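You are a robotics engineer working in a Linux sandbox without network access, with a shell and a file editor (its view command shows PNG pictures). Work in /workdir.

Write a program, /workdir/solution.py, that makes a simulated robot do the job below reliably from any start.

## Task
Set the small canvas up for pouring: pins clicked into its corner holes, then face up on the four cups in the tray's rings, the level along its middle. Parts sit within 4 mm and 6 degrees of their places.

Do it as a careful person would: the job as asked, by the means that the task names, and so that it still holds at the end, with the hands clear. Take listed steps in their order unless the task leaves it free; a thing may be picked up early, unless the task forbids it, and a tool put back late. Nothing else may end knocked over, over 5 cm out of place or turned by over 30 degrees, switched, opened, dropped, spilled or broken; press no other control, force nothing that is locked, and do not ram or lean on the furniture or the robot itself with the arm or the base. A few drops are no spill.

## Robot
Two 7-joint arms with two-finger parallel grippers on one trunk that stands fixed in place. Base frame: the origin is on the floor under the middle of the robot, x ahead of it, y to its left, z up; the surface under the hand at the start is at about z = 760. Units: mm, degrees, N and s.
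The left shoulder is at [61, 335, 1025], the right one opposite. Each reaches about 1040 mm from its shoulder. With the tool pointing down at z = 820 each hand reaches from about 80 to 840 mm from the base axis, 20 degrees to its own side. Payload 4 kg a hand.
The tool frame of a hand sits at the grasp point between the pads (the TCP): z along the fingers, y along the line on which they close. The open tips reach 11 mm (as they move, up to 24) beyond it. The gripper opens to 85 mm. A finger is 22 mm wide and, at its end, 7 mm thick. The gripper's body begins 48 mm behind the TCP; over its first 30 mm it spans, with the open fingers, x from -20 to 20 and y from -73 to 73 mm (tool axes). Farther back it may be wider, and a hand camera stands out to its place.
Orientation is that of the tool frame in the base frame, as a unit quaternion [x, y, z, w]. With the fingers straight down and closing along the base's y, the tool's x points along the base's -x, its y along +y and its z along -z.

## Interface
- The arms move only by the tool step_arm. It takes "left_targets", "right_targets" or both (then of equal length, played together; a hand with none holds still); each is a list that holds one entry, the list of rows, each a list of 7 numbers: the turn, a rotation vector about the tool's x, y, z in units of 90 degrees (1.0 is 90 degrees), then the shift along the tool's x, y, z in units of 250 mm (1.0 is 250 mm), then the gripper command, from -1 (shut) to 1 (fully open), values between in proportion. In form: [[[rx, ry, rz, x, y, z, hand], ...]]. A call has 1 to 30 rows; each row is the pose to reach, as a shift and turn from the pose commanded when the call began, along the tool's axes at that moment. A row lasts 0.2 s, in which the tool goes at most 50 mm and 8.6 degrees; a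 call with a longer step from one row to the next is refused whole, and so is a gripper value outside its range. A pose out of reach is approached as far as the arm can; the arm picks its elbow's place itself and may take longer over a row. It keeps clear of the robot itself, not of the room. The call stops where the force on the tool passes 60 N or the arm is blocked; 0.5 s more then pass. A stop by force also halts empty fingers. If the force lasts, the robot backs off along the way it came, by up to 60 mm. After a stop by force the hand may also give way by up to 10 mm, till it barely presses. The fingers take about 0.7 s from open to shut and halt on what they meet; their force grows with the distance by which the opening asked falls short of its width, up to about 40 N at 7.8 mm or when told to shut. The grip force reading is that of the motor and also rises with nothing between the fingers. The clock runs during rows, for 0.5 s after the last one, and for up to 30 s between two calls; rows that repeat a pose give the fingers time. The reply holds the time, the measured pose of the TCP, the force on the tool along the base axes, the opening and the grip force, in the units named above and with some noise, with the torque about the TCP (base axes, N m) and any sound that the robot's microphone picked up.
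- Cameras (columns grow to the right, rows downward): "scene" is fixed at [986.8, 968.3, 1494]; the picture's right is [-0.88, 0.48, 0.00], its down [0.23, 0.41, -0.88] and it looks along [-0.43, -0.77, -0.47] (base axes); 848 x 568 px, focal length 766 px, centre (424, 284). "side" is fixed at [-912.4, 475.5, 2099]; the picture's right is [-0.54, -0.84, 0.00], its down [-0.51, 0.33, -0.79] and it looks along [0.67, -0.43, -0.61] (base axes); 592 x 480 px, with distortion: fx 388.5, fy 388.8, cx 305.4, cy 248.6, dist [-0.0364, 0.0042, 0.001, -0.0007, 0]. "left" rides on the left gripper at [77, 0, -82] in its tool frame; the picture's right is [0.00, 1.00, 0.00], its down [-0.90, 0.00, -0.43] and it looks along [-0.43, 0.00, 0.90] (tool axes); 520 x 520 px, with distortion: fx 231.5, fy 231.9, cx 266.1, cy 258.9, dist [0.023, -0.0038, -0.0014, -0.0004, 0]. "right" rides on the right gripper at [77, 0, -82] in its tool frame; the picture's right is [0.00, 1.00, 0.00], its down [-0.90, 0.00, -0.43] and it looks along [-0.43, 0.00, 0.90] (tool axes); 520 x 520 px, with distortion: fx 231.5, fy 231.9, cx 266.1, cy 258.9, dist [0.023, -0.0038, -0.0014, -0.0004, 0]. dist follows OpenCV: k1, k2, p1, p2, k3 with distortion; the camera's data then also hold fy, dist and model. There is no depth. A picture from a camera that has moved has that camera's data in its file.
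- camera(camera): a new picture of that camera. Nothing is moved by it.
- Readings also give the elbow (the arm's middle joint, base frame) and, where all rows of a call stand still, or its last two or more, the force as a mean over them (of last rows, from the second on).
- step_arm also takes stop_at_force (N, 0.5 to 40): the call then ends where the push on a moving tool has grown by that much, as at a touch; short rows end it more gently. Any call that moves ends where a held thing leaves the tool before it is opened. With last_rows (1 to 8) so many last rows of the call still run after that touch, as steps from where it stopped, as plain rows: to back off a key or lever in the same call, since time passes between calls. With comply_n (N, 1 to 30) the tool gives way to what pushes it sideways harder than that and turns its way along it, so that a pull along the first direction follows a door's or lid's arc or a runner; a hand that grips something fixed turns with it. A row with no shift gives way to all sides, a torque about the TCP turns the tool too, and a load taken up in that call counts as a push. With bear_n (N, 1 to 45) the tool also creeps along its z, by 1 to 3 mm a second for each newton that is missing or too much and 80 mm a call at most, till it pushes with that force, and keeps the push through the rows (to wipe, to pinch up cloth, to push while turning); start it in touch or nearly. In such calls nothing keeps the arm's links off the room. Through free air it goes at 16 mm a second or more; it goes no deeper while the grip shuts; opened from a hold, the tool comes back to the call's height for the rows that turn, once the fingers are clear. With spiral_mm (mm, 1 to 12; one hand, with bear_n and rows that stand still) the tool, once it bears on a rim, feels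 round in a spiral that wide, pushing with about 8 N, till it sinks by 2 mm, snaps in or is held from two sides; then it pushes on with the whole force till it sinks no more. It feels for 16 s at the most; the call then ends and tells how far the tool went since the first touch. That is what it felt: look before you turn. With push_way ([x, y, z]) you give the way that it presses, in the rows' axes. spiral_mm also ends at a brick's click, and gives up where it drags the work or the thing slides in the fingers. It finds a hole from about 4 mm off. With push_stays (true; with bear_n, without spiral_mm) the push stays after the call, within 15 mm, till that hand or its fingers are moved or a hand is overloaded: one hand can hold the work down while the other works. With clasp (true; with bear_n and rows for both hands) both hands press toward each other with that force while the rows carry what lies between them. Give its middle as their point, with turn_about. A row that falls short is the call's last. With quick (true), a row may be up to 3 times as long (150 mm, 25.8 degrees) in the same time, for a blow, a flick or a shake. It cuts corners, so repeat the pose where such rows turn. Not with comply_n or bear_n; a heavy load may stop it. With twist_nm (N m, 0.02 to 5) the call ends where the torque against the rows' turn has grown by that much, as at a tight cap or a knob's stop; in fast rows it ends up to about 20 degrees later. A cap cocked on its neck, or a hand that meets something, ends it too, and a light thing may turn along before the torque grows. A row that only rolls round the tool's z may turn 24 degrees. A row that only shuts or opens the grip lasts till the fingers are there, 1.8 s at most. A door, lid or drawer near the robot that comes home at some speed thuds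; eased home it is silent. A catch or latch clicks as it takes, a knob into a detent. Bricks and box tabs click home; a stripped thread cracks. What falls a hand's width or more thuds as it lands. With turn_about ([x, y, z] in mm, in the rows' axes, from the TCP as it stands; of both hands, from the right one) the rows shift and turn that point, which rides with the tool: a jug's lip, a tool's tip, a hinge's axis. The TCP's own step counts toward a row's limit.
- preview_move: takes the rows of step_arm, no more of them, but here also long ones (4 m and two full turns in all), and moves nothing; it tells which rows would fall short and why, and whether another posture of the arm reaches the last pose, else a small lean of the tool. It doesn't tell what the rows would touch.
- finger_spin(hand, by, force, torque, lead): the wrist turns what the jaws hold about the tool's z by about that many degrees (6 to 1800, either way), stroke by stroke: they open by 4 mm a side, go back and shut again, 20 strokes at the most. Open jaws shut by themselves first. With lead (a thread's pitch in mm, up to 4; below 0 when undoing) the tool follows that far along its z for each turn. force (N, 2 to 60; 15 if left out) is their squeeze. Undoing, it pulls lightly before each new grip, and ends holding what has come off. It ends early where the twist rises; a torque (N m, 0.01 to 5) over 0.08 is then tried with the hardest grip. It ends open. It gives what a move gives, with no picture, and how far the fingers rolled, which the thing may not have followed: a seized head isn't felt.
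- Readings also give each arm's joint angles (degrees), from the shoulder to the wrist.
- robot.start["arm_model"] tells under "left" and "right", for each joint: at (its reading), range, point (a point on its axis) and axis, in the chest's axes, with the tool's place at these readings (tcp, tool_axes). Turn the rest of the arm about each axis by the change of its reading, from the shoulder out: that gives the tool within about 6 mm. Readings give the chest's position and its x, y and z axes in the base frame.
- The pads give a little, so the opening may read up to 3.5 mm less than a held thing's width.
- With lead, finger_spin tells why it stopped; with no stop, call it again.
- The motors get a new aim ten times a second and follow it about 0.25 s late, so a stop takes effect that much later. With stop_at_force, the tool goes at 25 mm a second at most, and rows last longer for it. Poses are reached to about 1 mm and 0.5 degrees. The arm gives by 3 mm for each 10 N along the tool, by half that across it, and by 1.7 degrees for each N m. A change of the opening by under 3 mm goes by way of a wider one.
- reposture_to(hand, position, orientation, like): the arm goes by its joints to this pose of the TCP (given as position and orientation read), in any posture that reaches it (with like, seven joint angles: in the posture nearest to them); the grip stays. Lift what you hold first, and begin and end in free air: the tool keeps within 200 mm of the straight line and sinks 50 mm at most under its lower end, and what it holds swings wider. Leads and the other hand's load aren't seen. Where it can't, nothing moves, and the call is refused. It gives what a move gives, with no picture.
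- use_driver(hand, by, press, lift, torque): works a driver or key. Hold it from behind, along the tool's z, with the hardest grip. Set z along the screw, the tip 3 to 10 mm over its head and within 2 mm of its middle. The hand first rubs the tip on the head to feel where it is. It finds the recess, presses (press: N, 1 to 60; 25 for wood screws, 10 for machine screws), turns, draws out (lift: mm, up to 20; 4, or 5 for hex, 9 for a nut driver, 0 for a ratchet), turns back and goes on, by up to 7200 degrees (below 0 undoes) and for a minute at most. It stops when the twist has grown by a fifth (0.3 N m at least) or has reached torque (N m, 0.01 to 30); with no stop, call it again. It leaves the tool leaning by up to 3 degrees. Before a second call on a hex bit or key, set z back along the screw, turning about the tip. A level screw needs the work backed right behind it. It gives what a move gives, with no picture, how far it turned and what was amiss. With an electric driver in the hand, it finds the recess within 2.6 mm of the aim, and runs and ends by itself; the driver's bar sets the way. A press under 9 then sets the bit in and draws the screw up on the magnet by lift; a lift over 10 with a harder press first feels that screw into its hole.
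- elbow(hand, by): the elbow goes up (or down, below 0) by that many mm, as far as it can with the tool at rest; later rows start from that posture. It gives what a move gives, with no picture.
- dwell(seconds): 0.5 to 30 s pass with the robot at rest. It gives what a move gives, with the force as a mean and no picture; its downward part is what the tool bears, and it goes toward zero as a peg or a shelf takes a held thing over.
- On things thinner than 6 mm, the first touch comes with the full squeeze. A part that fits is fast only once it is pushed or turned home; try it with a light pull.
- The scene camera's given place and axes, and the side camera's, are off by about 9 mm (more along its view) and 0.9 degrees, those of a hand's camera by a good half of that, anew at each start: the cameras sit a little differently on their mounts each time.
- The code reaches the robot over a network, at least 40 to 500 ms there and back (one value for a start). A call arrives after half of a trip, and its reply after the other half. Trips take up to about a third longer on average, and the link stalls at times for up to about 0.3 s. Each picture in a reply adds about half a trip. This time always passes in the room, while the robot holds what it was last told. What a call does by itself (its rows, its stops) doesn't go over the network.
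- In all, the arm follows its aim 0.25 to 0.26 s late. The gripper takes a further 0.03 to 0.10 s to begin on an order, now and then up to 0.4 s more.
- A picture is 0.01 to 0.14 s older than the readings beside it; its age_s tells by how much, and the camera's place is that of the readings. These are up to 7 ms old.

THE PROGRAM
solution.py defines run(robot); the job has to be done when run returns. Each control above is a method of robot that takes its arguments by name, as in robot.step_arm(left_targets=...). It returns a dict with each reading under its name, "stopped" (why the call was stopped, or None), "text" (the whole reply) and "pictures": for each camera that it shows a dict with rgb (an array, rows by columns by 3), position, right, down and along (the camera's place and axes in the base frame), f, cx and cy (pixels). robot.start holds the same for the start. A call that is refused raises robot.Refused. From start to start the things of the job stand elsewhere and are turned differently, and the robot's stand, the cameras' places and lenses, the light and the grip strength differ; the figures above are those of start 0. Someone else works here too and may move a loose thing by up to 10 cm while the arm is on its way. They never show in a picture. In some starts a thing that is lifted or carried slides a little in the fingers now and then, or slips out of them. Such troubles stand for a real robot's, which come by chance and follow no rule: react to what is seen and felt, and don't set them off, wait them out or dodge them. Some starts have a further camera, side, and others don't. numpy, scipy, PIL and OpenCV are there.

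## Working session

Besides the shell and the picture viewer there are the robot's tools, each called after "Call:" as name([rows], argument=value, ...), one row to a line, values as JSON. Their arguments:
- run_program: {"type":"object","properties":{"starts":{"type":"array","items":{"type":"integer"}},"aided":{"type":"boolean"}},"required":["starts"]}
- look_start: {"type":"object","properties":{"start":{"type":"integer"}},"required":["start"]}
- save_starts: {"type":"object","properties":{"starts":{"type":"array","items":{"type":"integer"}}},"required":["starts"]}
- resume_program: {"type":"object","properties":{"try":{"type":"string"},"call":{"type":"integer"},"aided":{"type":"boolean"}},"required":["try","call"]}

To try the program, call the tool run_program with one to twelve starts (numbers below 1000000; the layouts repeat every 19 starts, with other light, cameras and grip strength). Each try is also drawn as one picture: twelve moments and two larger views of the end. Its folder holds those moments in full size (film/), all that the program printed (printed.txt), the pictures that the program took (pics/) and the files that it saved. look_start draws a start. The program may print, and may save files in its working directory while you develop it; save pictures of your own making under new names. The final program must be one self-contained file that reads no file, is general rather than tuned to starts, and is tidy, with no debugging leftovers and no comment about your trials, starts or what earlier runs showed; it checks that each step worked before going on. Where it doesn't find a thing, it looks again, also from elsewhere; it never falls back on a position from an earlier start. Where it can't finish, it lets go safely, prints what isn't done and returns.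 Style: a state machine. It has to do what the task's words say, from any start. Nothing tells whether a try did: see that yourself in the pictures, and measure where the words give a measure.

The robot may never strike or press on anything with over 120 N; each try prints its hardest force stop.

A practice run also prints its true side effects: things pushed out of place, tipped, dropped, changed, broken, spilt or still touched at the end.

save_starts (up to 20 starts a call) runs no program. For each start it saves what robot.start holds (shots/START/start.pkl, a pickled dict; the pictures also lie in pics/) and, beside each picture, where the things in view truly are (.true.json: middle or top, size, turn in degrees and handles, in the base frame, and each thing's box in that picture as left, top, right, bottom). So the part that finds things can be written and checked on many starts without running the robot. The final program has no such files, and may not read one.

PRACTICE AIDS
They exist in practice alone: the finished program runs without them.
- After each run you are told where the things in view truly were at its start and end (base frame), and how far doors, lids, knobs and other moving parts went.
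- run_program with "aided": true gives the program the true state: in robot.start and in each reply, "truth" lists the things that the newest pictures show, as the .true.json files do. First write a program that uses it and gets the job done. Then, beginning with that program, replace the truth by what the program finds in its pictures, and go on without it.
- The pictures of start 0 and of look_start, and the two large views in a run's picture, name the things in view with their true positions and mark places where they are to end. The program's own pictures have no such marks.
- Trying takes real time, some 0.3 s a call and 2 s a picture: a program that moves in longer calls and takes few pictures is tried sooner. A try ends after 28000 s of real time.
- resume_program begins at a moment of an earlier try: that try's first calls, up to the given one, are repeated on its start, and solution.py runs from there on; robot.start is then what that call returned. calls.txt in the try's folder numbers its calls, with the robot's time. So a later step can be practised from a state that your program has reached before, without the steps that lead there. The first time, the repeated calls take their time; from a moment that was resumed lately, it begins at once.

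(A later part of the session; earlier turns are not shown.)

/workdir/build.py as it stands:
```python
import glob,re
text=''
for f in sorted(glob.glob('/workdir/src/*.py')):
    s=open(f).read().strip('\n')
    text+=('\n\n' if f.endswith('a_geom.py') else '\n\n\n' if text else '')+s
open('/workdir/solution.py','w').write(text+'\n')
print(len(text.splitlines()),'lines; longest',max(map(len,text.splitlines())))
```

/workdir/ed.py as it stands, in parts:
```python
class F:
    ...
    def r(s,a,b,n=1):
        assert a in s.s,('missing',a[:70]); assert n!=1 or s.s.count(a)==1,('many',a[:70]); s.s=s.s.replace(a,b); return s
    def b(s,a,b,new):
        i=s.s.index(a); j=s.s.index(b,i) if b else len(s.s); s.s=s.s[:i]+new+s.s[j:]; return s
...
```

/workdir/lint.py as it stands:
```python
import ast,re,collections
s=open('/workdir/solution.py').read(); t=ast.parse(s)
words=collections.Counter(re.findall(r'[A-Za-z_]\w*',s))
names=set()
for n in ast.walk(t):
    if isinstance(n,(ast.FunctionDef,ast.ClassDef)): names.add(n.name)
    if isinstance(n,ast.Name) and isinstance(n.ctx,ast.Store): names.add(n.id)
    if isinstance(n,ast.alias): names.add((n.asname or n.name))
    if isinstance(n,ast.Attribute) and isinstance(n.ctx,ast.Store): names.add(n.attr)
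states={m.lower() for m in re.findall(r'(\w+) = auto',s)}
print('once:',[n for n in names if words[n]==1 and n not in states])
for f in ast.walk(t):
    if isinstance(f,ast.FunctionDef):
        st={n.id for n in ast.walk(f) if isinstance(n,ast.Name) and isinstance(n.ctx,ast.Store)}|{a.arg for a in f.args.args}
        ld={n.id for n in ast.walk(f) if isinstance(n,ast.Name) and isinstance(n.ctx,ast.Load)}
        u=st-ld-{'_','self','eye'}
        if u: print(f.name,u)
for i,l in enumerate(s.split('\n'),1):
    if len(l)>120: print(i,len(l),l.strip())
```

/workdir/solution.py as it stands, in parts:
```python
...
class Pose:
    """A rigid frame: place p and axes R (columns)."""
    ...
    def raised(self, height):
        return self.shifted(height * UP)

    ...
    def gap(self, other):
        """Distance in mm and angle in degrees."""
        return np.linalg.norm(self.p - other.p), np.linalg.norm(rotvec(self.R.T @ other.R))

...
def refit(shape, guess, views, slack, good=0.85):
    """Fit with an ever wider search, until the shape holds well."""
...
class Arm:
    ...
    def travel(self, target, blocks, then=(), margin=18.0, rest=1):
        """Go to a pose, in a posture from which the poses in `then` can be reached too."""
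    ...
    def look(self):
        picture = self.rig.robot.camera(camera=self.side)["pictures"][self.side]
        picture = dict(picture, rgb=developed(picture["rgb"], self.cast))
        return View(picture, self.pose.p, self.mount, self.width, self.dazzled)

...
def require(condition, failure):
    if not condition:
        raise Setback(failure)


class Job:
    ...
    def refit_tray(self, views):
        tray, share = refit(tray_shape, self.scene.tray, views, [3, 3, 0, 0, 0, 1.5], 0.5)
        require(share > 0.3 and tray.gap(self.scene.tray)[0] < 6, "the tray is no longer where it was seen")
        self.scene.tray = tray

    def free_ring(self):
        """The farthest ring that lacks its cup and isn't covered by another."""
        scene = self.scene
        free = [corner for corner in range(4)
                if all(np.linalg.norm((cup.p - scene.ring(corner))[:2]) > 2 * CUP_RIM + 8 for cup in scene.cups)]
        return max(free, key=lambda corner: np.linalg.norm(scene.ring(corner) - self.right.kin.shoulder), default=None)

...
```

```bash
cd /workdir && cat cfg.py dev_stub.py ed.py st.sh lg.sh; sed -n 700,800p src/k_job.py
```

```text
"""Dev only. Fault injection by the thousands of the start number:
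1: cups tipped on purpose (no pins)   2: pins dropped   3: canvas (left), level dropped   4: canvas (right) dropped
5: cups dropped on their way (no pins)   6: everything once, at random"""
from lib import *
CALL=0; TRY='038'; NOINJECT=False; STEPS=120
GLARE={}
def stop(job,px,s):
    k=s//1000
    if CALL and px.n>CALL+STEPS: return True
    if NOINJECT and not CALL: return False
    return k in(1,5) and job.scene.tray is not None and job.scene.cups_stand() or k==2 and len(job.clicked)==4
def before(job,px,s):
    k=s//1000; rng=np.random.default_rng(s)
    if s in GLARE:
        import lib
        arm=getattr(job,GLARE[s]); arm.dazzled=True; d0=lib.developed
        lib.developed=lambda rgb,cast: d0(np.clip(np.asarray(rgb)*1.7,0,255).astype(np.uint8) if cast is arm.cast else rgb,cast)
    if k==0 or k>9 or NOINJECT: return
    if k==7:
        h7=Job.shut; todo={'level':[20],'cup':[0,14,0,8]}
        def shut7(self,arm,name,grip,thing):
            d=todo[name].pop(0) if todo.get(name) else 0
            if d:
                px.note('INJECT slide',name,d); by=-d*arm.pose.R[:,2]; arm.move(arm.pose.shifted(by),Arm.SLOW); thing=thing.shifted(by)
                grip=replace(grip,width=grip.width-0.3*d*(name=='cup'))
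            h7(self,arm,name,grip,thing)
        Job.shut=shut7; return
    Job.MOST_SETBACKS=16 if k in(1,2,5) else 7
    if k in(1,5):
        c0=Job.choose
        def choose(self):
            st=c0(self); return State.PICK_CUP if st in(State.PICK_PIN,State.PRESS_PIN) else st
        Job.choose=choose
    if k==1:
        p0=Job.place_cup; left=[3]; n=[0]
        def place_cup(self):
            n[0]+=1
            if left[0] and n[0]%2:
                left[0]-=1; arm=self.holder('cup'); sc=self.scene
                for _ in range(200):
                    p=sc.bench.out([rng.uniform(-110,130),rng.uniform(-470,100),45]); P=Pose(p,rot_z(rng.uniform(0,360))@rot_y(65))
                    g=next(clear_grips(arm,[Grip(P@Pose(R=rot_z(a))@arm.hold.inv(),80,arm.hold) for a in range(0,360,20)],sc.blocks(),4),None)
                    if g and clearance(sc.blocks(),P.out(LOADS['cup']))>4: break
                px.note('INJECT tip at',p); arm.travel(g.tool,sc.blocks()); arm.held=None; arm.set_fingers(85); arm.rise(60); raise Setback('injected')
            return p0(self)
        Job.place_cup=place_cup; return
    U=rng.uniform
    plan={2:[('pin','left',U(10,500)),None,('pin','left',U(10,250)),None,('pin','left',U(200,700))],
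          3:[('canvas','left',20+s%10*22),('level',None,30+s%10*40)],
          4:[('canvas','right',30+s%10*65),('level',None,390-s%10*40)],
          5:[('cup',None,U(20,330)),None,('cup',None,U(20,330)),None,('cup',None,U(20,330)),None,('cup',None,U(20,330))],
          6:[('pin','left',U(10,400)),('cup',None,U(20,330)),('canvas','left',U(10,200)),('level',None,U(20,350))]}[k]
    gone={'left':0.,'right':0.}; s0=Arm.step; h0=Job.shut
    def shut(self,arm,*a):
        h0(self,arm,*a); gone[arm.side]=0.
        if plan and plan[0] is None: plan.pop(0); gone[arm.side]=-1e9
    Job.shut=shut
    def step(arm,steps,**o):
        if arm.held and plan and plan[0] and plan[0][0]==arm.held and plan[0][1] in(None,arm.side) and not o:
            last=Pose()
            for i,st in enumerate(steps):
                d,a=last.gap(st); gone[arm.side]+=d+0.6*a; last=st
                if gone[arm.side]>plan[0][2]:
                    px.note('INJECT drop',plan.pop(0),(arm.pose@st).p); steps=list(steps)+[steps[-1]]*6
                    rows=[[*map(float,rotvec(x.R)/90),*map(float,x.p/250),(min(85,arm.width+(16 if arm.held!='canvas' else 30)) if i<=j<i+5 else arm.opening)/42.5-1] for j,x in enumerate(steps)][:30]
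                    arm.rig.call('step_arm',**{f'{arm.side}_targets':[rows]}); return s0(arm,[Pose()]*3)
        return s0(arm,steps,**o)
    Arm.step=step
import sys; sys.path.insert(0,'/workdir')
import harness
def run(robot): harness.play(robot)
class F:
    def __init__(s,n):
        import glob; s.p=glob.glob(f'/workdir/src/{n}*')[0]; s.s=open(s.p).read()
    def r(s,a,b,n=1):
        assert a in s.s,('missing',a[:70]); assert n!=1 or s.s.count(a)==1,('many',a[:70]); s.s=s.s.replace(a,b); return s
    def b(s,a,b,new):
        i=s.s.index(a); j=s.s.index(b,i) if b else len(s.s); s.s=s.s[:i]+new+s.s[j:]; return s
    def __enter__(s): return s
    def __exit__(s,t,*a):
        if t is None: open(s.p,'w').write(s.s)
#!/bin/bash
# states and setbacks of runs
for d in runs/$1*; do echo -n "$d: "; grep -E "^(==|!!)" $d/log.txt | grep -v CHOOSE | sed 's/ real.*//; s/^== //' | tr '\n' ';' | sed 's/PICK_/p/g; s/PLACE_/l/g; s/SEAT_/s/g; s/_CANVAS//g'; echo; done
#!/bin/bash
# lg.sh RUN FROM TO : log lines between calls
awk -v a=$2 -v b=${3:-99999} '{ if ($1 ~ /^[0-9]+$/) n=$1; if (n>=a && n<=b) print }' runs/$1*/log.txt | sed 's/  */ /g; s/\[ /[/g; s/ \]/]/g' | cut -c1-${W:-230}
    def level_standings(self, arm, hold):
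        """Ways to stand the level on the canvas with the fingers just beyond its edge."""
        scene = self.scene
        grips = []
        for x, y, yaw in product((-1, 1), (-1, 1), (0, 90, 180, 270)):
            held_end = rot_z(yaw)[:, 0] * np.sign(hold.inv().p[0])
            place = np.array([x, y, 0]) * (CANVAS - 30) * np.abs(np.cross(UP, held_end)) + held_end * (CANVAS - 39)
            grips.append(Grip(scene.level_place() @ Pose(place, rot_z(yaw)) @ hold.inv(), 46, hold))
        return clear_grips(arm, grips, scene.blocks(scene.level), 1)

    def pick_level(self):
        scene = self.scene
        require(scene.level, "the level isn't in sight")
        arms = sorted(self.arms, key=lambda arm: np.linalg.norm(scene.level.p - arm.kin.shoulder) + 100 * arm.sign)
        views = self.inspect(arms[0], scene.level.p, 215)
        level = self.search_level(views, centre=scene.level.p[:2], half=(120, 120))
        require(level, "the level is no longer where it was seen")
        scene.level = level
        blocks = scene.blocks(level)

        def can_finish(arm, hold):
            onward = (clear_grips(arm, placings(hold, scene.level_place(), 40, (0, 180)), blocks) if upright(level)
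                      else self.level_standings(arm, hold))
            return next(onward, None)

        grips = list(level_grips(level, (0, 12, -12) if upright(level) else (58, -58)))
        arm, grip = first(((arm, grip) for arm in arms for grip in clear_grips(arm, grips, blocks)
                           if can_finish(arm, grip.hold)), "the level can't be taken")
        self.park(self.other(arm))
        self.take(arm, grip, "level",
                  lambda view: fit(level_shape, level, [view], [0.5, 0.5, 0, 0, 0, 0.2], [3])[1] > 0.3)
        scene.level = None
        arm.rise(25)
        return State.LAY_LEVEL if upright(level) else State.STAND_LEVEL

    def leave_level(self):
        """After a setback the level is put down, to be taken afresh."""
        self.scene.level = self.put_down(self.holder("level"))
        return State.CHOOSE

    def stand_level(self):
        scene, arm = self.scene, self.holder("level")
        home = first(self.level_standings(arm, arm.hold), "the level can't be stood up").tool
        arm.travel(home.raised(20), scene.blocks(), then=[home, home.back(50)], margin=12, rest=2)
        place = home @ arm.hold
        self.look_at_load(arm, [arm.look()], level_shape, [3, 2, 0.3, 0.3, 0.3, 3], 0.4)
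        self.set_down(arm, place, 1, 3.0)
        scene.level = arm.pose @ arm.hold
        self.release(arm, 46, 70)
        return State.PICK_LEVEL

    def lay_level(self):
        scene, arm = self.scene, self.holder("level")
        home = self.placing(arm, scene.level_place(), 40, (0, 180))
        arm.travel(home.raised(36), scene.blocks(), then=[home], rest=2)
        view, place = arm.look(), home @ arm.hold
        self.look_at_load(arm, [view], level_shape, [2, 0.3, 8, 0.3, 1, 0.3], 0.4)
        self.set_down(arm, place, 1.5, 1.1)
        scene.level = arm.pose @ arm.hold
        self.release(arm, 40, 50)
        return State.CHECK


def run(robot):
    job = Job(robot)
    while job.state is not State.DONE:
        job.advance()
```

```bash
cd /workdir && python - <<'E'
from ed import F
with F('k') as f:
    f.b('    def refit_tray(self, views):','    def free_ring(self):','''    def refit_tray(self, views):
        """Measure the tray anew. Tells whether it is seen about where it was."""
        tray, share = refit(tray_shape, self.scene.tray, views, [3, 3, 0, 0, 0, 1.5], 0.5)
        found = share > 0.3 and tray.gap(self.scene.tray)[0] < 6
        if found:
            self.scene.tray = tray
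        return found

''')
    f.r('''    def place_cup(self):
''','''    def hover_over_ring(self, arm, home):
        """Bring the held cup over its ring and make sure of the tray. Gives the hand's picture from there.
        Hand and cup may hide the rings; then the tray is looked at from over its middle."""
        blocks = self.scene.blocks()
        arm.travel(home.raised(30), blocks, then=[home], rest=2)
        view = arm.look()
        if self.refit_tray([view]):
            return view
        arm.travel(Pose([*self.scene.tray.p[:2], home.p[2] + 90], home.R), blocks, rest=2)
        require(self.refit_tray([arm.look()]), "the tray is no longer where it was seen")
        arm.travel(home.raised(30), blocks, then=[home], rest=2)
        return arm.look()

    def place_cup(self):
''')
    f.r('''        arm.travel(home.raised(30), scene.blocks(), then=[home], rest=2)
        view = arm.look()
        self.refit_tray([view])
''','''        view = self.hover_over_ring(arm, home)
''')
    f.r('''            self.refit_tray(views)
''','''            require(self.refit_tray(views), "the tray is no longer where it was seen")
''')
E
python build.py && python lint.py && diff solution_v8.py solution.py
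```

```text
2256 lines; longest 120
once: ['__matmul__']
1938a1939
>         """Measure the tray anew. Tells whether it is seen about where it was."""
1940,1941c1941,1944
<         require(share > 0.3 and tray.gap(self.scene.tray)[0] < 6, "the tray is no longer where it was seen")
<         self.scene.tray = tray
---
>         found = share > 0.3 and tray.gap(self.scene.tray)[0] < 6
>         if found:
>             self.scene.tray = tray
>         return found
2004a2008,2020
>     def hover_over_ring(self, arm, home):
>         """Bring the held cup over its ring and make sure of the tray. Gives the hand's picture from there.
>         Hand and cup may hide the rings; then the tray is looked at from over its middle."""
>         blocks = self.scene.blocks()
>         arm.travel(home.raised(30), blocks, then=[home], rest=2)
>         view = arm.look()
>         if self.refit_tray([view]):
>             return view
>         arm.travel(Pose([*self.scene.tray.p[:2], home.p[2] + 90], home.R), blocks, rest=2)
>         require(self.refit_tray([arm.look()]), "the tray is no longer where it was seen")
>         arm.travel(home.raised(30), blocks, then=[home], rest=2)
>         return arm.look()
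> 
2011,2013c2027
<         arm.travel(home.raised(30), scene.blocks(), then=[home], rest=2)
<         view = arm.look()
<         self.refit_tray([view])
---
>         view = self.hover_over_ring(arm, home)
2121c2135
<             self.refit_tray(views)
---
>             require(self.refit_tray(views), "the tray is no longer where it was seen")
```

Call:
run_program(starts=[398])

```text
start 398: the program ran to its end; ended at 1177 s after 586 calls; force stops 0; side effects: none; picture: runs/043_start398/film.png
truly, at the start (base frame, mm): drip tray middle [720.0, 50.0, 776.0], turned -90.0 degrees; riser cup middle [534.0, 56.0, 793.0], turned -62.0 degrees; riser cup middle [730.0, -296.0, 793.0], turned 119.0 degrees; riser cup middle [744.0, -163.0, 793.0], turned -75.0 degrees; riser cup middle [849.0, -154.0, 793.0], turned 89.0 degrees; small canvas middle [778.0, 349.0, 777.0], turned -101.0 degrees; pocket level middle [523.0, -157.0, 783.0], turned -107.0 degrees; giant push pin middle [509.0, 228.0, 769.0], turned -172.0 degrees; giant push pin middle [585.0, 184.0, 777.0], turned 106.0 degrees; giant push pin middle [570.0, 426.0, 777.0], turned 100.0 degrees; giant push pin middle [542.0, 331.0, 777.0], turned -66.0 degrees; cork block middle [585.0, 310.0, 776.0], turned -90.0 degrees; blue work board middle [685.0, 50.0, 764.0], turned -90.0 degrees
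truly, at the end (base frame, mm): drip tray middle [720.0, 50.0, 776.0], turned -90.0 degrees; riser cup middle [534.0, 56.0, 793.0], turned -62.0 degrees; riser cup middle [730.0, -296.0, 793.0], turned 119.0 degrees; riser cup middle [744.0, -163.0, 793.0], turned -75.0 degrees; riser cup middle [849.0, -154.0, 793.0], turned 89.0 degrees; small canvas middle [785.0, 348.0, 777.0], turned -102.0 degrees; pocket level middle [523.0, -157.0, 783.0], turned -107.0 degrees; giant push pin middle [509.0, 228.0, 769.0], turned -172.0 degrees; giant push pin middle [745.0, 445.0, 793.0], turned 170.0 degrees; giant push pin middle [826.0, 252.0, 793.0], turned 62.0 degrees; giant push pin middle [862.0, 419.0, 793.0], turned 138.0 degrees; stand cup middle [938.0, 473.0, 786.0], turned -80.0 degrees; cork block middle [585.0, 309.0, 776.0], turned -90.0 degrees; pour stand leaflet middle [683.0, 726.0, 893.0], turned -61.0 degrees; teal paint bottle middle [974.0, 142.0, 870.0], turned -91.0 degrees; gold paint bottle middle [973.0, 97.0, 870.0], turned -91.0 degrees
PRESS_PIN: the left arm stopped in row 4 (left hand): the arm was blocked; the commanded pose is now the measured one
PRESS_PIN: the left arm stopped in row 4 (left hand): the arm was blocked; the commanded pose is now the measured one
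PRESS_PIN: the left arm stopped in row 4 (left hand): the arm was blocked; the commanded pose is now the measured one
PRESS_PIN: the left arm stopped in row 4 (left hand): the arm was blocked; the commanded pose is now the measured one
PRESS_PIN: the left arm stopped in row 4 (left hand): the arm was blocked; the commanded pose is now the measured one
PRESS_PIN: the left arm stopped in row 4 (left hand): the arm was blocked; the commanded pose is now the measured one
PRESS_PIN: the left arm stopped in row 4 (left hand): the arm was blocked; the commanded pose is now the measured one
PRESS_PIN: the left arm stopped in row 4 (left hand): the arm was blocked; the commanded pose is now the measured one
PRESS_PIN: the left arm stopped in row 4 (left hand): the arm was blocked; the commanded pose is now the measured one
PRESS_PIN: the left arm stopped in row 4 (left hand): the arm was blocked; the commanded pose is now the measured one
PRESS_PIN: the left arm stopped in row 4 (left hand): the arm was blocked; the commanded pose is now the measured one
PRESS_PIN: the left arm stopped in row 4 (left hand): the arm was blocked; the commanded pose is now the measured one
Not done: pins in the canvas, cups in the rings, canvas on the cups, level on the canvas
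```

View /workdir/runs/043_start398/film.png

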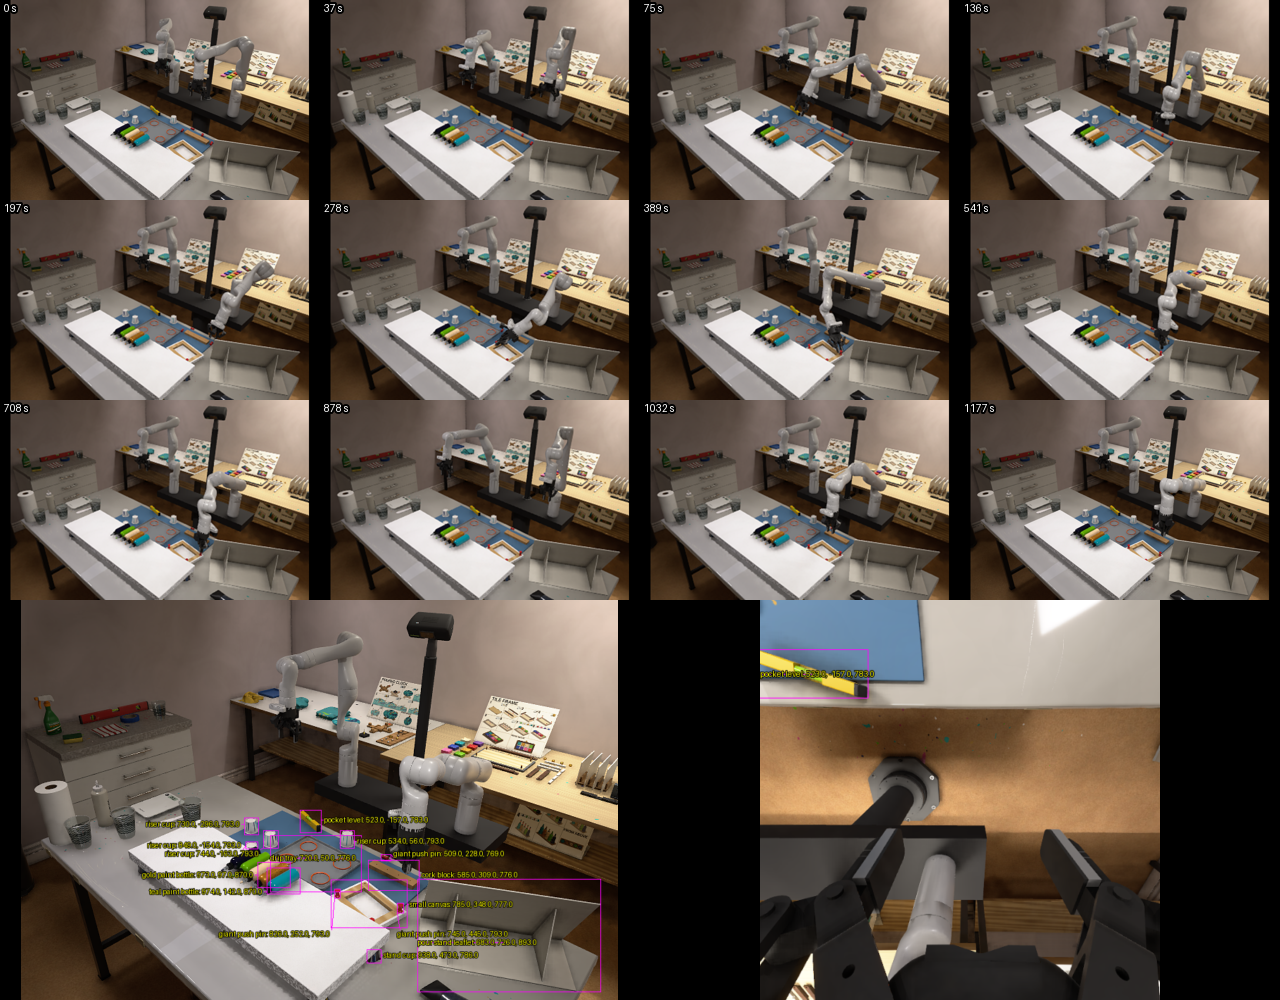

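```bash
cd /workdir && sed -n 150,290p runs/043_start398/calls.txt | tr '\n' ';' | sed 's/ s step_arm//g'; echo; ls runs/043_start398/pics | grep png | tr '\n' ' ' | sed 's/.png//g'| cut -c1-1500; echo; sed -n 1,176p src/h_arm.py; sed -n 405,440p src/k_job.py
```

```text
150 316.2;151 317.3;152 318.8;153 320.5;154 321.9;155 325.4;156 328.8;157 329.0 s camera;158 331.2;159 332.7;160 334.0;161 336.7;162 336.9 s camera;163 339.1;164 339.3 s camera;165 343.8;166 343.9 s camera;167 348.7;168 348.9 s camera;169 352.3;170 355.7;171 355.9 s camera;172 359.3;173 362.7;174 362.9 s camera;175 365.1;176 366.6;177 368.4;178 369.7;179 373.6;180 377.1;181 380.6;182 380.9 s camera;183 382.2;184 383.6;185 384.7;186 385.8;187 387.4;188 389.1;189 391.0;190 392.3;191 395.7;192 395.9 s camera;193 399.5;194 403.0;195 403.2 s camera;196 407.7;197 409.2;198 411.4;199 413.3;200 415.6;201 417.7;202 419.0;203 420.3;204 425.1;205 426.6;206 426.8 s camera;207 428.8;208 429.0 s camera;209 431.7;210 431.9 s camera;211 433.9;212 434.1 s camera;213 436.4;214 438.1;215 438.3 s camera;216 440.4;217 440.6 s camera;218 443.1;219 443.2 s camera;220 445.3;221 445.5 s camera;222 448.5;223 454.9;224 455.1 s camera;225 459.9;226 460.1 s camera;227 464.2;228 467.9;229 471.7;230 473.0;231 474.1;232 476.3;233 478.2;234 480.5;235 483.2;236 484.5;237 486.0;238 490.3;239 494.1;240 495.8;241 496.0 s camera;242 498.0;243 498.2 s camera;244 500.9;245 501.1 s camera;246 503.1;247 503.3 s camera;248 505.9;249 507.5;250 507.7 s camera;251 509.8;252 510.0 s camera;253 512.5;254 512.7 s camera;255 514.8;256 515.0 s camera;257 517.6;258 524.2;259 524.4 s camera;260 529.2;261 529.5 s camera;262 533.6;263 537.5;264 541.2;265 542.5;266 543.7;267 545.9;268 547.9;269 550.2;270 553.0;271 554.3;272 555.6;273 559.9;274 563.6;275 565.1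;276 565.4 s camera;277 567.4;278 567.6 s camera;279 570.2;280 570.4 s camera;281 572.5;282 572.7 s camera;283 575.3;284 576.8;285 577.0 s camera;286 579.1;287 579.3 s camera;288 581.8;289 582.0 s camera;290 584.0;
000_left 000_right 000_scene 000_side 010_left 012_left 014_left 017_left 021_right 023_right 026_right 028_right 032_left 035_left 039_left 042_left 048_left 053_right 057_right 063_right 065_right 069_right 074_left 076_left 079_left 081_left 084_left 088_left 098_left 109_left 111_left 113_left 116_left 126_left 132_left 134_left 137_left 140_left 143_left 147_left 161_left 174_left 176_left 178_left 182_left 191_left 197_left 199_left 201_left 204_left 207_left 210_left 219_left 230_left 233_left 245_left 247_left 249_left 252_left 255_right 257_right 259_right 261_right 264_left 267_left 283_left 285_left 287_left 289_left 292_right 294_right 297_right 299_right 302_left 304_left 320_left 322_left 325_left 327_left 330_right 332_right 334_right 336_right 339_left 341_left 359_left 361_left 363_left 365_left 368_right 370_right 372_right 374_right 377_right 380_right 382_right 386_left 388_left 404_left 406_left 408_left 410_left 413_right 415_right 417_right 420_right 423_left 425_left 440_left 442_left 444_left 446_left 449_right 451_right 453_right 455_right 458_left 460_left 476_left 478_left 480_left 482_left 485_right 488_right 490_right 492_right 495_left 497_left 513_left 515_left 517_left 519_left 522_right 524_right 526_right 528_right 531_left 533_left 549_left 551_left 553_left 555_left 558_right 560_right 562_right 564_right 568_left 570_left 583_left 585_left 587_left 589_left 592_right 594_right 596_right 598_right 602_left 604_left 616_left 618_left 620_le

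# ---------------------------------------------------------------- the arms

LOADS = {"pin": grid([-13, 0, 13, PIN_TIP], [-6, 6], [-6, 6]),
         "cup": np.vstack([CUP_RIM * heading(np.arange(0, 360, 30.0)) + z * UP for z in (-CUP_HALF, 0, 15)]),
         "canvas": grid(np.linspace(-1, 1, 11), np.linspace(-1, 1, 9), [-1, 3.9]) * CANVAS,
         "level": grid(np.linspace(-1, 1, 11), [-1, 1], [-1, 1]) * LEVEL}


class Setback(Exception):
    """A step went wrong in a way that a fresh look may mend."""


class Rig:
    """The robot and its newest readings."""

    def __init__(self, robot):
        self.robot, self.reading, self.snaps = robot, robot.start, 0

    def call(self, control, **arguments):
        try:
            self.reading = getattr(self.robot, control)(**arguments)
        except self.robot.Refused as refusal:
            raise Setback(f"{control} was refused: {refusal}") from None
        self.snaps += "snap" in str(self.reading.get("heard"))
        return self.reading


class Arm:
    FAST, CARRY, SLOW = (45.0, 8.0), (25.0, 7.0), (10.0, 3.0)   # mm and degrees a row

    def __init__(self, rig, side):
        self.rig, self.side = rig, side
        start = rig.robot.start
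        chest = Pose(start["chest position"], Rotation.from_matrix(np.array(start["chest axes"]).T).as_matrix())
        self.kin = Kinematics(start["arm_model"][side], chest)
        rgb = start["pictures"][side]["rgb"]
        self.mount, self.cast, self.dazzled = np.zeros(6), colour_cast(rgb), bool(np.mean(rgb) > 146)
        self.opening = OPEN
        self.held, self.hold, self.grasp_width = None, None, 0.0    # the name, pose and width of what it holds
        self.sign = 1 if side == "left" else -1
        self.home = Pose([400, 410 * self.sign, 1060], hand_down(0))

    def read(self, name):
        return self.rig.reading[f"{self.side}_{name}"]

    @property
    def pose(self):
        return Pose(self.read("position"), Rotation.from_quat(self.read("orientation")).as_matrix())

    @property
    def joints(self):
        return np.array(self.read("joint angles"), float)

    @property
    def width(self):
        return self.read("gripper_width")

    @property
    def force(self):
        return np.array(self.rig.reading.get(f"{self.side}_mean force", self.read("ft_force")), float)

    def holds(self):
        return self.held is not None and self.width > self.opening + 2

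    def skin(self, slide=0.0):
        """Points on the hand and its load, also as it would hang after sliding that far out of the fingers."""
        load = [self.hold.out(LOADS[self.held]) + [0, 0, by] for by in {0.0, slide}] if self.held else []
        return np.vstack([hand_points(round(max(self.width, self.opening))), *load])

    def room_taken(self):
        """A block round the hand, the wrist and what they hold."""
        frame = Pose(self.pose.p, rot_z(azimuth(self.pose.R[:, 2])))
        own = frame.into(self.pose.out(self.skin()))
        low, high = own.min(0) - 15, own.max(0) + 15
        return Block(frame.out((low + high) / 2), frame.yaw, (high - low)[:2] / 2, frame.p[2] + high[2])

    def step(self, steps, **options):
        """Play steps given in the tool's frame. Tells whether a touch that was asked for ended them."""
        rows = [[*map(float, rotvec(s.R) / 90), *map(float, s.p / 250), self.opening / 42.5 - 1] for s in steps]
        reply = self.rig.call("step_arm", **{f"{self.side}_targets": [rows]}, **options)
        stopped = reply["stopped"]
        if stopped and "spiral_mm" not in options and "as much as was asked" not in stopped:
            raise Setback(f"the {self.side} arm {stopped}")
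        if self.held and not self.holds():
            raise Setback(f"the {self.held} has slipped out of the {self.side} hand")
        if self.held and abs(self.width - self.grasp_width) > 3:
            self.grasp_width = self.width
            raise Setback(f"the {self.held} has shifted in the {self.side} hand")
        return bool(stopped)

    def follow(self, poses, pace=FAST, rest=1, **options):
        """Go along straight lines through the poses; a pose given twice is a short halt."""
        rows, last = [], self.pose
        for pose in poses:
            count = max(1, int(np.ceil(max(np.divide(last.gap(pose), pace)) - 1e-6)))
            rows += [last.toward(pose, (i + 1) / count) for i in range(count)]
            last = pose
        rows += [last] * rest
        origin = self.pose
        for chunk in np.array_split(np.array(rows), np.ceil(len(rows) / 21)):
            if self.step([origin.inv() @ row for row in chunk], **options):
                return True
            origin = chunk[-1]
        return False

    def move(self, pose, pace=FAST, **options):
        return self.follow([pose], pace, **options)

    def settle(self, pose, tolerance=0.7):
        """Correct the tool's place until it is as near to the pose as asked, but don't press on."""
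        for attempt in range(6):
            distance, angle = self.pose.gap(pose)
            if distance <= tolerance + 0.1 * attempt and angle <= 0.6 + 0.1 * attempt or np.linalg.norm(self.force) > 7:
                break
            self.move(pose, self.SLOW)
        if self.pose.gap(pose)[0] > tolerance + 3:
            raise Setback(f"the {self.side} hand doesn't come to its place")

    def lower(self, pose, force):
        """Feel the way to a pose. Tells by how many mm a touch kept the tool above it."""
        self.move(pose, self.SLOW, stop_at_force=force)
        return self.pose.p[2] - pose.p[2]

    def rise(self, height):
        self.move(self.pose.raised(height), self.CARRY)

    def set_fingers(self, opening):
        self.opening = float(opening)
        self.step([Pose()] * 3)

    def route(self, target, joints, blocks, margin):
        """The lowest way up, across and down that clears the blocks; the wrist turns joint by joint."""
        start, first = self.pose, self.joints
        count = int(max(start.gap(target)[0] / 44, np.abs(joints - first)[4:].sum() / 7, 1)) + 1
        shares = np.linspace(0, 1, count + 1)
        axes = [start.R] + [self.kin.forward(first + s * (joints - first)).R for s in shares[1:-1]] + [target.R]
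        skin = np.array([self.skin(0.0 if self.held == "pin" else 18.0) @ R.T for R in axes])
        for height in np.arange(min(start.p[2], target.p[2], 1110), 1120, 15.0):
            a, b = (np.append(p[:2], max(p[2], height)) for p in (start.p, target.p))
            places = a + shares[:, None] * (b - a)
            if clearance(blocks, skin + places[:, None]) >= margin:
                break
        across = [Pose(p, R) for p, R in zip(places, axes)]
        return across[:1] * 2 * int(a[2] > start.p[2]) + across[1:] + [across[-1], target] * int(b[2] > target.p[2])

    def travel(self, target, blocks, then=(), margin=18.0, rest=1):
        """Go to a pose, in a posture from which the poses in `then` can be reached too."""
        postures = self.kin.plan([target, *then])[1]
        if postures is None:
            raise Setback(f"the {self.side} arm can't reach {np.round(target.p)}")
        for attempt in range(3):
            if attempt or abs(self.joints[0]) > 100 or self.joints[5] < 0 and self.held != "canvas":
                self.untwist(blocks)
            self.follow(self.route(target, postures[0], blocks, margin), self.CARRY if self.held else self.FAST, rest)
            distance, angle = self.pose.gap(target)
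            if distance < 8 and angle < 2 and self.kin.leeway(self.joints) > 4:
                return
        raise Setback(f"the {self.side} arm fell short of {np.round(target.p)}")

    def untwist(self, blocks):
        """Go home, joint by joint and in short hops, into the plain elbow-up posture."""
        plain = self.kin.plan([self.home])[1][0]
        self.rise(max(0.0, self.home.p[2] - self.pose.p[2]))
        for joints in np.linspace(self.joints, plain, int(np.abs(plain - self.joints).max() / 35) + 2)[1:]:
            pose = self.kin.forward(joints)
            with suppress(Setback):         # a hop that ends with the wrist straight may be refused
                self.rig.call("reposture_to", hand=self.side, position=pose.p.tolist(),
                              orientation=Rotation.from_matrix(pose.R).as_quat().tolist(), like=joints.tolist())
        if self.pose.gap(self.home)[0] > 30:
            self.follow(self.route(self.home, plain, blocks, 30), self.CARRY)

    def look(self):
        picture = self.rig.robot.camera(camera=self.side)["pictures"][self.side]
        picture = dict(picture, rgb=developed(picture["rgb"], self.cast))
        return View(picture, self.pose.p, self.mount, self.width, self.dazzled)

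        return State.CHOOSE

    def seat_pin(self):
        scene, arm = self.scene, self.left
        corner = max(set(range(4)) - scene.filled, key=lambda i: np.linalg.norm(scene.hole(i) - arm.kin.shoulder))
        home = self.placing(arm, pin_pose(scene.hole(corner) + PIN_HALF * UP, -UP), 30, least=-4)
        upright = home.R @ arm.hold.R
        arm.travel(home.shifted(34 * UP - 42 * heading(azimuth(home.R[:, 2]))), scene.blocks(), then=[home], rest=2)
        view = arm.look()
        self.look_at_load(arm, [view], held_pin_shape, [0.5, 1.5, 2, 0, 4, 6], 0.6)
        scene.canvas, share = fit(corner_shape(corner), scene.canvas, [view], [1, 1, 0, 0, 0, 0.1], (4, 2))
        require(share > 0.35, "the canvas has moved")
        home = Pose(scene.hole(corner) + PIN_HALF * UP, upright) @ arm.hold.inv()
        arm.move(home.raised(32), Arm.CARRY, rest=0)
        needle = PIN_TIP - PIN_HALF
        arm.move(home.raised(needle + 4), Arm.SLOW)
        arm.settle(home.raised(needle + 2.5), 0.5)
        snaps = self.rig.snaps
        try:
            if arm.lower(home.raised(-4), 7) - 4 > needle - 3.5:
                arm.step([Pose()] * 3, bear_n=9, spiral_mm=4, push_way=(arm.pose.R.T @ -UP).tolist())
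            entered = arm.pose.p[2] - home.p[2] < needle - 3.5
            if entered and self.rig.snaps == snaps:
                arm.lower(home.raised(-20), 14)
        except Setback:
            self.release(arm, 30)       # a needle that is in its hole would lift the canvas along
            raise
        require(entered, "the needle doesn't find its hole")
        scene.filled.add(corner)
        if self.rig.snaps > snaps:
            self.clicked.add(corner)
        self.release(arm, 30)
        return State.CHOOSE

    def press_pin(self):
        """Press a pin ever harder until it clicks; if it never does, it has to be seen to be home already."""
```

```bash
cd /workdir && cat src/b_kin.py harness.py; sed -n 1,20p src/j_grips.py; grep -n "def pin_presses" -A14 src/j_grips.py
```

```text
# ---------------------------------------------------------------- kinematics

class Kinematics:
    """One arm as a ball shoulder, a hinged elbow and a ball wrist."""

    SWIVELS = np.arange(-30.0, 31.0, 7.5)

    def __init__(self, model, chest):
        self.chest = chest
        self.at = np.array(model["at"], float)
        self.low, self.high = np.array(model["range"], float).T
        self.points = np.array(model["point"], float)
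        self.axes = unit(model["axis"])
        self.tool = Pose(model["tcp"], Rotation.from_matrix(np.array(model["tool_axes"]).T).as_matrix())
        links = self._links(np.zeros(7))
        points = np.array([link.out(p) for link, p in zip(links, self.points)])
        axes = np.array([link.R @ a for link, a in zip(links, self.axes)])
        straight = links[-1] @ self.tool
        self.signs = np.sign(axes[np.arange(7), [2, 1, 2, 1, 2, 1, 2]])
        self.shoulder = np.append(points[0, :2], points[1, 2])
        self.upper, self.fore = points[3, 2] - points[1, 2], points[5, 2] - points[3, 2]
        self.hand_length = straight.p[2] - points[5, 2]
        self.straight_axes = straight.R

    def _links(self, q):
        frame, links = Pose(), []
        for point, axis, by in zip(self.points, self.axes, q - self.at):
            R = turn(axis, by)
            frame = frame @ Pose(point - R @ point, R)
            links.append(frame)
        return links

    def forward(self, q):
        return self.chest @ self._links(q)[-1] @ self.tool

    def postures(self, pose):
        """Joint angles that reach the pose, one set for each swivel of the elbow."""
        pose = self.chest.inv() @ pose
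        span = pose.p - self.hand_length * pose.R[:, 2] - self.shoulder
        length = np.linalg.norm(span)
        if not abs(self.upper - self.fore) < length < self.upper + self.fore - 8:
            return None
        way = span / length
        rise = unit(UP - way[2] * way)
        swivel = np.radians(self.SWIVELS)[:, None]
        out = np.cos(swivel) * rise + np.sin(swivel) * np.cross(way, rise)
        along = (self.upper ** 2 - self.fore ** 2 + length ** 2) / (2 * length)
        upper = unit(along * way + np.sqrt(self.upper ** 2 - along ** 2) * out)
        fore = unit(span - self.upper * upper)
        hinge = unit(np.cross(upper, fore))
        bend = np.degrees(np.arccos(np.clip((upper * fore).sum(1), -1, 1)))
        shoulder = self._zyz(np.stack([np.cross(hinge, upper), hinge, upper], -1))
        shoulder = np.where(np.abs(shoulder[:, 2:]) > 90, shoulder * [1, -1, 1] + [180, 0, 180], shoulder)
        forearm = np.stack([np.cross(hinge, fore), hinge, fore], -1)
        wrist = self._zyz(forearm.transpose(0, 2, 1) @ pose.R @ self.straight_axes.T)
        return wrap(np.c_[shoulder, bend, wrist] * self.signs)

    @staticmethod
    def _zyz(R):
        return np.degrees(np.c_[np.arctan2(R[:, 1, 2], R[:, 0, 2]), np.arccos(np.clip(R[:, 2, 2], -1, 1)),
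                                np.arctan2(R[:, 2, 1], -R[:, 2, 0])])

    def leeway(self, q):
        """Degrees left to the nearest end of a joint."""
        return np.minimum(q - self.low, self.high - q).min(-1)

    def plan(self, poses):
        """The best posture in which to run through the poses: how easy it is, and its joint angles at each.

        The robot picks its elbow's place itself, so the ease falls if any place of it straightens the wrist.
        """
        sets = [self.postures(pose) for pose in poses]
        if any(q is None for q in sets):
            return -np.inf, None
        sets = np.array(sets)
        margins = np.minimum(self.leeway(sets), sets[..., 5] - 10).min(0)
        smooth = np.abs(np.diff(sets, axis=0)).max((0, 2), initial=0) < 150
        ease = np.where((margins > 5) & smooth, np.minimum(margins, 30) - 0.4 * np.abs(self.SWIVELS), -np.inf)
        ease -= 2.5 * max(0.0, 20 - sets[..., 5].min())
        best = int(np.argmax(ease))
        return (ease[best], sets[:, best]) if np.isfinite(ease[best]) else (-np.inf, None)


"""Dev only: runs the job with logging, snapshots for resume, and optional hooks from cfg.py."""
from dev import *
import lib,traceback,copy,importlib,builtins
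def fmt(P):
    if P is None: return 'None'
    if isinstance(P,Pose): return '<%.1f %.1f %.1f y%.1f e%.1f z%.1f>'%(*P.p,P.yaw,np.degrees(np.arcsin(np.clip(P.R[2,0],-1,1))),angle_between(P.R[:,2],UP))
    if isinstance(P,(list,tuple)): return '['+' '.join(fmt(x) for x in P)+']'
    if isinstance(P,(float,np.floating)): return '%.2f'%P
    return str(P)
def snapshot(job):
    rb=job.rig.robot; rd=job.rig.reading; job.rig.robot=None; job.rig.reading={k:v for k,v in rd.items() if k not in('pictures','truth')}
    b=pickle.dumps(job); job.rig.robot=rb; job.rig.reading=rd; return b
def play(robot):
    import cfg
    s=int(os.getcwd().split('start')[-1].split('_')[0]); job=None; base=0
    if robot.start.get('t',1)>0.5:
        snaps={}
        for f in sorted(glob.glob(f'/workdir/runs/*_start{s}*/states.pkl')): 
            for n,(t,b) in pickle.load(open(f,'rb')).items():
                if n==cfg.CALL and (not cfg.TRY or cfg.TRY in f): snaps[f]=(t,b)
        t,b=snaps[sorted(snaps)[-1]]; job=pickle.loads(b); job.state=State[t]; base=getattr(cfg,'BASE',0) or cfg.CALL
    px=Proxy(robot,base)
    if job is None: job=Job(px)
    else:
        job.rig.robot=px
        for a in job.arms: a.__dict__.setdefault('cast',np.ones(3)); a.__dict__.setdefault('dazzled',False)
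    depth=[0]
    def spy(owner,name,label=None):
        f=getattr(owner,name)
        def g(*a,**k):
            depth[0]+=1
            try: r=f(*a,**k)
            finally: depth[0]-=1
            if not depth[0]: px.note('   >',name,getattr(a[0],'__name__','') if a else '',('from '+fmt(a[1])) if len(a)>1 and isinstance(a[1],Pose) else '',fmt(r))
            return r
        setattr(owner,name,g)
    for n in [n for n in dir(lib) if n.startswith(('find_','fit','refit'))]: spy(lib,n)
    spy(PinOutlines,'fit')
    if not hasattr(Arm,'look0'): Arm.look0=Arm.look
    def look(a):
        v=Arm.look0(a); tr=px.pics[-1].get('truth')
        for b in job.arms:
            if tr and b.held:
                P=b.pose@b.hold; c=P.out([6,0,0]) if b.held=='pin' else P.p
                ts=[t for t in tr if t['name'].endswith(b.held) and np.linalg.norm(t['centre']-c)<60]
                if ts:
                    t=min(ts,key=lambda t:np.linalg.norm(t['centre']-c)); px.note('   T held',b.held,'err(own axes)',P.R.T@(t['centre']-c),'true yaw/tilt',t['yaw'],t['tilt'],'mine',fmt(P))
        return v
    Arm.look=look
    lib.print=lambda *a:(px.note('!!',*a),builtins.print(px.n,*a))
    states={}; t0=time.time()
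    if hasattr(cfg,'before'): cfg.before(job,px,s)
    while job.state is not State.DONE:
        states[px.n]=(job.state.name,snapshot(job)); pickle.dump(states,open('states.pkl','wb'))
        px.tag=job.state.name; px.note('==',px.n,job.state.name,'real %.0f'%(time.time()-t0))
        if hasattr(cfg,'stop') and cfg.stop(job,px,s) or px.n>900 or time.time()-t0>2400: break
        try: job.advance()
        except Exception: px.note(traceback.format_exc()); builtins.print(traceback.format_exc()[-500:]); break
    if hasattr(cfg,'after'): cfg.after(job,px,s)
    px.note('== END',px.n); builtins.print('calls',px.n,'setbacks',job.setbacks,'real %.0f'%(time.time()-t0))
# ---------------------------------------------------------------- ways to hold things

@dataclass
class Grip:
    """A way to take a thing: the tool's pose, the opening to come with, the thing's pose in the shut hand,
    its width there, by how much less than that the fingers are told to shut, and how far off that width may be."""
    tool: Pose
    opening: float
    hold: Pose
    merit: float = 0.0
    width: float = 0.0
    squeeze: float = OPEN
    play: float = 3.5


def reach_ease(arm, pose, lift=45.0):
    """How easily the arm comes down on a pose from above (minus infinity: not at all)."""
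    return arm.kin.plan([pose.raised(lift), pose])[0]


74:def pin_presses(knob):
75-    """Ways to put the shut fingertips on a pin's knob."""
76-    for yaw, lean in product(range(0, 360, 30), (0, 12, 24, 36)):
77-        R = hand_down(yaw, lean)
78-        yield Grip(Pose(knob - R @ [-11.0 * np.sign(lean), 0, tip_reach(0)], R), 8, Pose(), -0.3 * lean)
79-
80-
81-def cup_grips(cup):
82-    for yaw, lean, opening in product(range(0, 360, 20), (0, 10, 20, 30), (72, 62)):
83-        R = hand_down(yaw, lean)
84-        tips = (CUP_HALF - 24 + 5 * np.sin(np.radians(lean))) * UP
85-        tool = Pose(tips - tip_reach(2 * CUP_TOP + 6) * R[:, 2], R)
86-        yield Grip(cup @ tool, opening, tool.inv(), 0.3 * opening - 0.35 * lean, 2 * CUP_TOP + 7, 12, 4.5)
87-
88-
```

```bash
cd /workdir && cat > solution.py <<'E'
def run(robot):
    s = robot.start
    print({k: s[k] for k in s if k in ('t', 'heard', 'stopped') or k.startswith('left_')})
E
grep -h "snap" runs/041_*/log.txt | sed 's/  */ /g' | cut -c1-260 | head -12; grep -c "== .* PRESS_PIN" runs/04[01]_*/log.txt | tr '\n' ' '; grep -h "blocked" runs/0*/log.txt | sed 's/  */ /g' | cut -c1-260 | head -20
```

```text
73 step l 4 t165 [696.6 170. 812.5] yaw60 z57 F [ 0.5 0.1 -1.5] w 16.7 24.3 [ 57 76 49 61 11 60 -103] 3 : as much as was asked {'heard': 'snap'}
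101 step l 4 t218 [692.5 345.2 814.3] yaw45 z56 F [ 0.1 -0.3 -1. ] w 16.4 24.9 [ 54 70 58 100 9 8 -86] 3 : as much as was asked {'heard': 'snap'}
149 step l 4 t310 [575. 168.7 814.1] yaw61 z58 F [-0.1 -0.8 -2.4] w 16.4 24.4 [ 71 69 48 86 16 51 -114] 3 : as much as was asked {'heard': 'snap'}
198 step l 4 t403 [584.5 336.4 814.2] yaw92 z57 F [-0.1 -1.6 -0.1] w 16.6 24.6 [ 38 64 24 77 32 70 -132] 2 : as much as was asked {'heard': 'snap'}
75 step l 4 t180 [750.5 161.9 809.8] yaw32 z45 F [-1.4 0.9 3.3] w 16.9 23.9 [ 46 60 34 82 29 22 -91] 4 : as much as was asked {'heard': 'snap'}
105 step l 4 t239 [759.1 290.6 807.7] yaw1 z47 F [-0.5 0.5 2.1] w 16.6 23.9 [ 26 54 34 102 39 -25 -60] 4 : as much as was asked {'heard': 'snap'}
158 step l 4 t345 [587.8 203.2 812.8] yaw-76 z57 F [ 0.2 0.5 -1. ] w 16.4 23.8 [-47 73 -56 99 -10 27 104] 2 : as much as was asked {'heard': 'snap'}
205 step l 4 t433 [592.1 288.4 815.2] yaw65 z56 F [ 0.5 1.3 -0.2] w 16.5 24.1 [ 61 62 45 102 33 32 -126] 3 : as much as was asked {'heard': 'snap'}
80 step l 4 t183 [747.7 202.4 815.1] yaw-62 z46 F [ 0.5 -0.3 -1.3] w 16.8 31.8 [-25 64 -38 77 -21 28 90] 3 : as much as was asked {'heard': 'snap'}
110 step l 4 t242 [743.6 344.8 813.1] yaw46 z57 F [ 1. 0.1 -0.6] w 16.8 31.6 [ 49 71 56 90 15 13 -92] 3 : as much as was asked {'heard': 'snap'}
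148 step l 4 t322 [629.1 204.8 812.3] yaw86 z43 F [-1.4 2. 1.3] w 16.4 32.2 [ -9 57 -1 77 -47 65 -50] 3 : as much as was asked {'heard': 'snap'}
200 step l 4 t422 [632. 340.2 816.6] yaw91 z47 F [ 0.1 0.1 -0.8] w 16.2 31.7 [ 38 65 37 70 13 66 -113] 2 : as much as was asked {'heard': 'snap'}
runs/040_start100007/log.txt:1 runs/040_start100011/log.txt:2 runs/040_start100021/log.txt:0 runs/040_start100023/log.txt:0 runs/040_start100024/log.txt:1 runs/040_start100027/log.txt:1 runs/040_start100028/log.txt:0 runs/040_start6005/log.txt:0 runs/040_start6011/log.txt:0 runs/040_start7012/log.txt:0 runs/040_start7013/log.txt:0 runs/040_start7014/log.txt:0 runs/041_start100024/log.txt:0 runs/041_start200000/log.txt:0 runs/041_start200001/log.txt:0 runs/041_start200002/log.txt:0 runs/041_start200003/log.txt:0 runs/041_start200004/log.txt:1 runs/041_start200005/log.txt:1 runs/041_start200006/log.txt:0 runs/041_start200007/log.txt:2 runs/041_start200008/log.txt:1 runs/041_start200009/log.txt:0 runs/041_start200010/log.txt:0 
```

Call:
resume_program(try="043_start398", call=188, aided=true)

```text
start 398: the program ran to its end; ended at 389 s after 0 calls; force stops 0; side effects: push pin is still touched; picture: runs/044_start398/film.png
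truly, at the start (base frame, mm): drip tray middle [720.0, 50.0, 776.0], turned -90.0 degrees; riser cup middle [534.0, 56.0, 793.0], turned -62.0 degrees; riser cup middle [730.0, -296.0, 793.0], turned 119.0 degrees; riser cup middle [744.0, -163.0, 793.0], turned -75.0 degrees; riser cup middle [849.0, -154.0, 793.0], turned 89.0 degrees; small canvas middle [778.0, 349.0, 777.0], turned -101.0 degrees; pocket level middle [523.0, -157.0, 783.0], turned -107.0 degrees; giant push pin middle [509.0, 228.0, 769.0], turned -172.0 degrees; giant push pin middle [585.0, 184.0, 777.0], turned 106.0 degrees; giant push pin middle [570.0, 426.0, 777.0], turned 100.0 degrees; giant push pin middle [542.0, 331.0, 777.0], turned -66.0 degrees; cork block middle [585.0, 310.0, 776.0], turned -90.0 degrees; blue work board middle [685.0, 50.0, 764.0], turned -90.0 degrees
truly, at the end (base frame, mm): drip tray middle [720.0, 50.0, 776.0], turned -90.0 degrees; riser cup middle [534.0, 56.0, 793.0], turned -62.0 degrees; riser cup middle [730.0, -296.0, 793.0], turned 119.0 degrees; riser cup middle [744.0, -163.0, 793.0], turned -75.0 degrees; riser cup middle [849.0, -154.0, 793.0], turned 89.0 degrees; small canvas middle [779.0, 349.0, 777.0], turned -101.0 degrees; pocket level middle [523.0, -157.0, 783.0], turned -107.0 degrees; giant push pin middle [509.0, 228.0, 769.0], turned -172.0 degrees; giant push pin middle [736.0, 444.0, 798.0], turned 164.0 degrees; giant push pin middle [822.0, 253.0, 793.0], turned 64.0 degrees; giant push pin middle [854.0, 422.0, 793.0], turned 139.0 degrees; cork block middle [585.0, 310.0, 776.0], turned -90.0 degrees; stand cup middle [938.0, 473.0, 786.0], turned -80.0 degrees; pour stand leaflet middle [683.0, 726.0, 893.0], turned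 -61.0 degrees; teal paint bottle middle [974.0, 142.0, 870.0], turned -91.0 degrees; blue work board middle [685.0, 50.0, 764.0], turned -90.0 degrees
{'stopped': "stopped in row 3 (left hand): the force on the tool changed by as much as was asked; the commanded pose now lies on the row's line, as far along as the tool got", 't': 389.1, 'left_position': [727.1, 427.2, 816.4], 'left_orientation': [0.759, 0.447, 0.413, -0.229], 'left_ft_force': [-2.5, -2.0, 6.1], 'left_wrist_torque': [0.02, 0.04, 0.04], 'left_gripper_width': 16.4, 'left_grasp_force': 38.0, 'left_joint angles': [43.5, 74.3, 60.7, 85.2, -3.0, 24.2, -81.9], 'left_elbow': [360.6, 57.8, 1131.6]}
```

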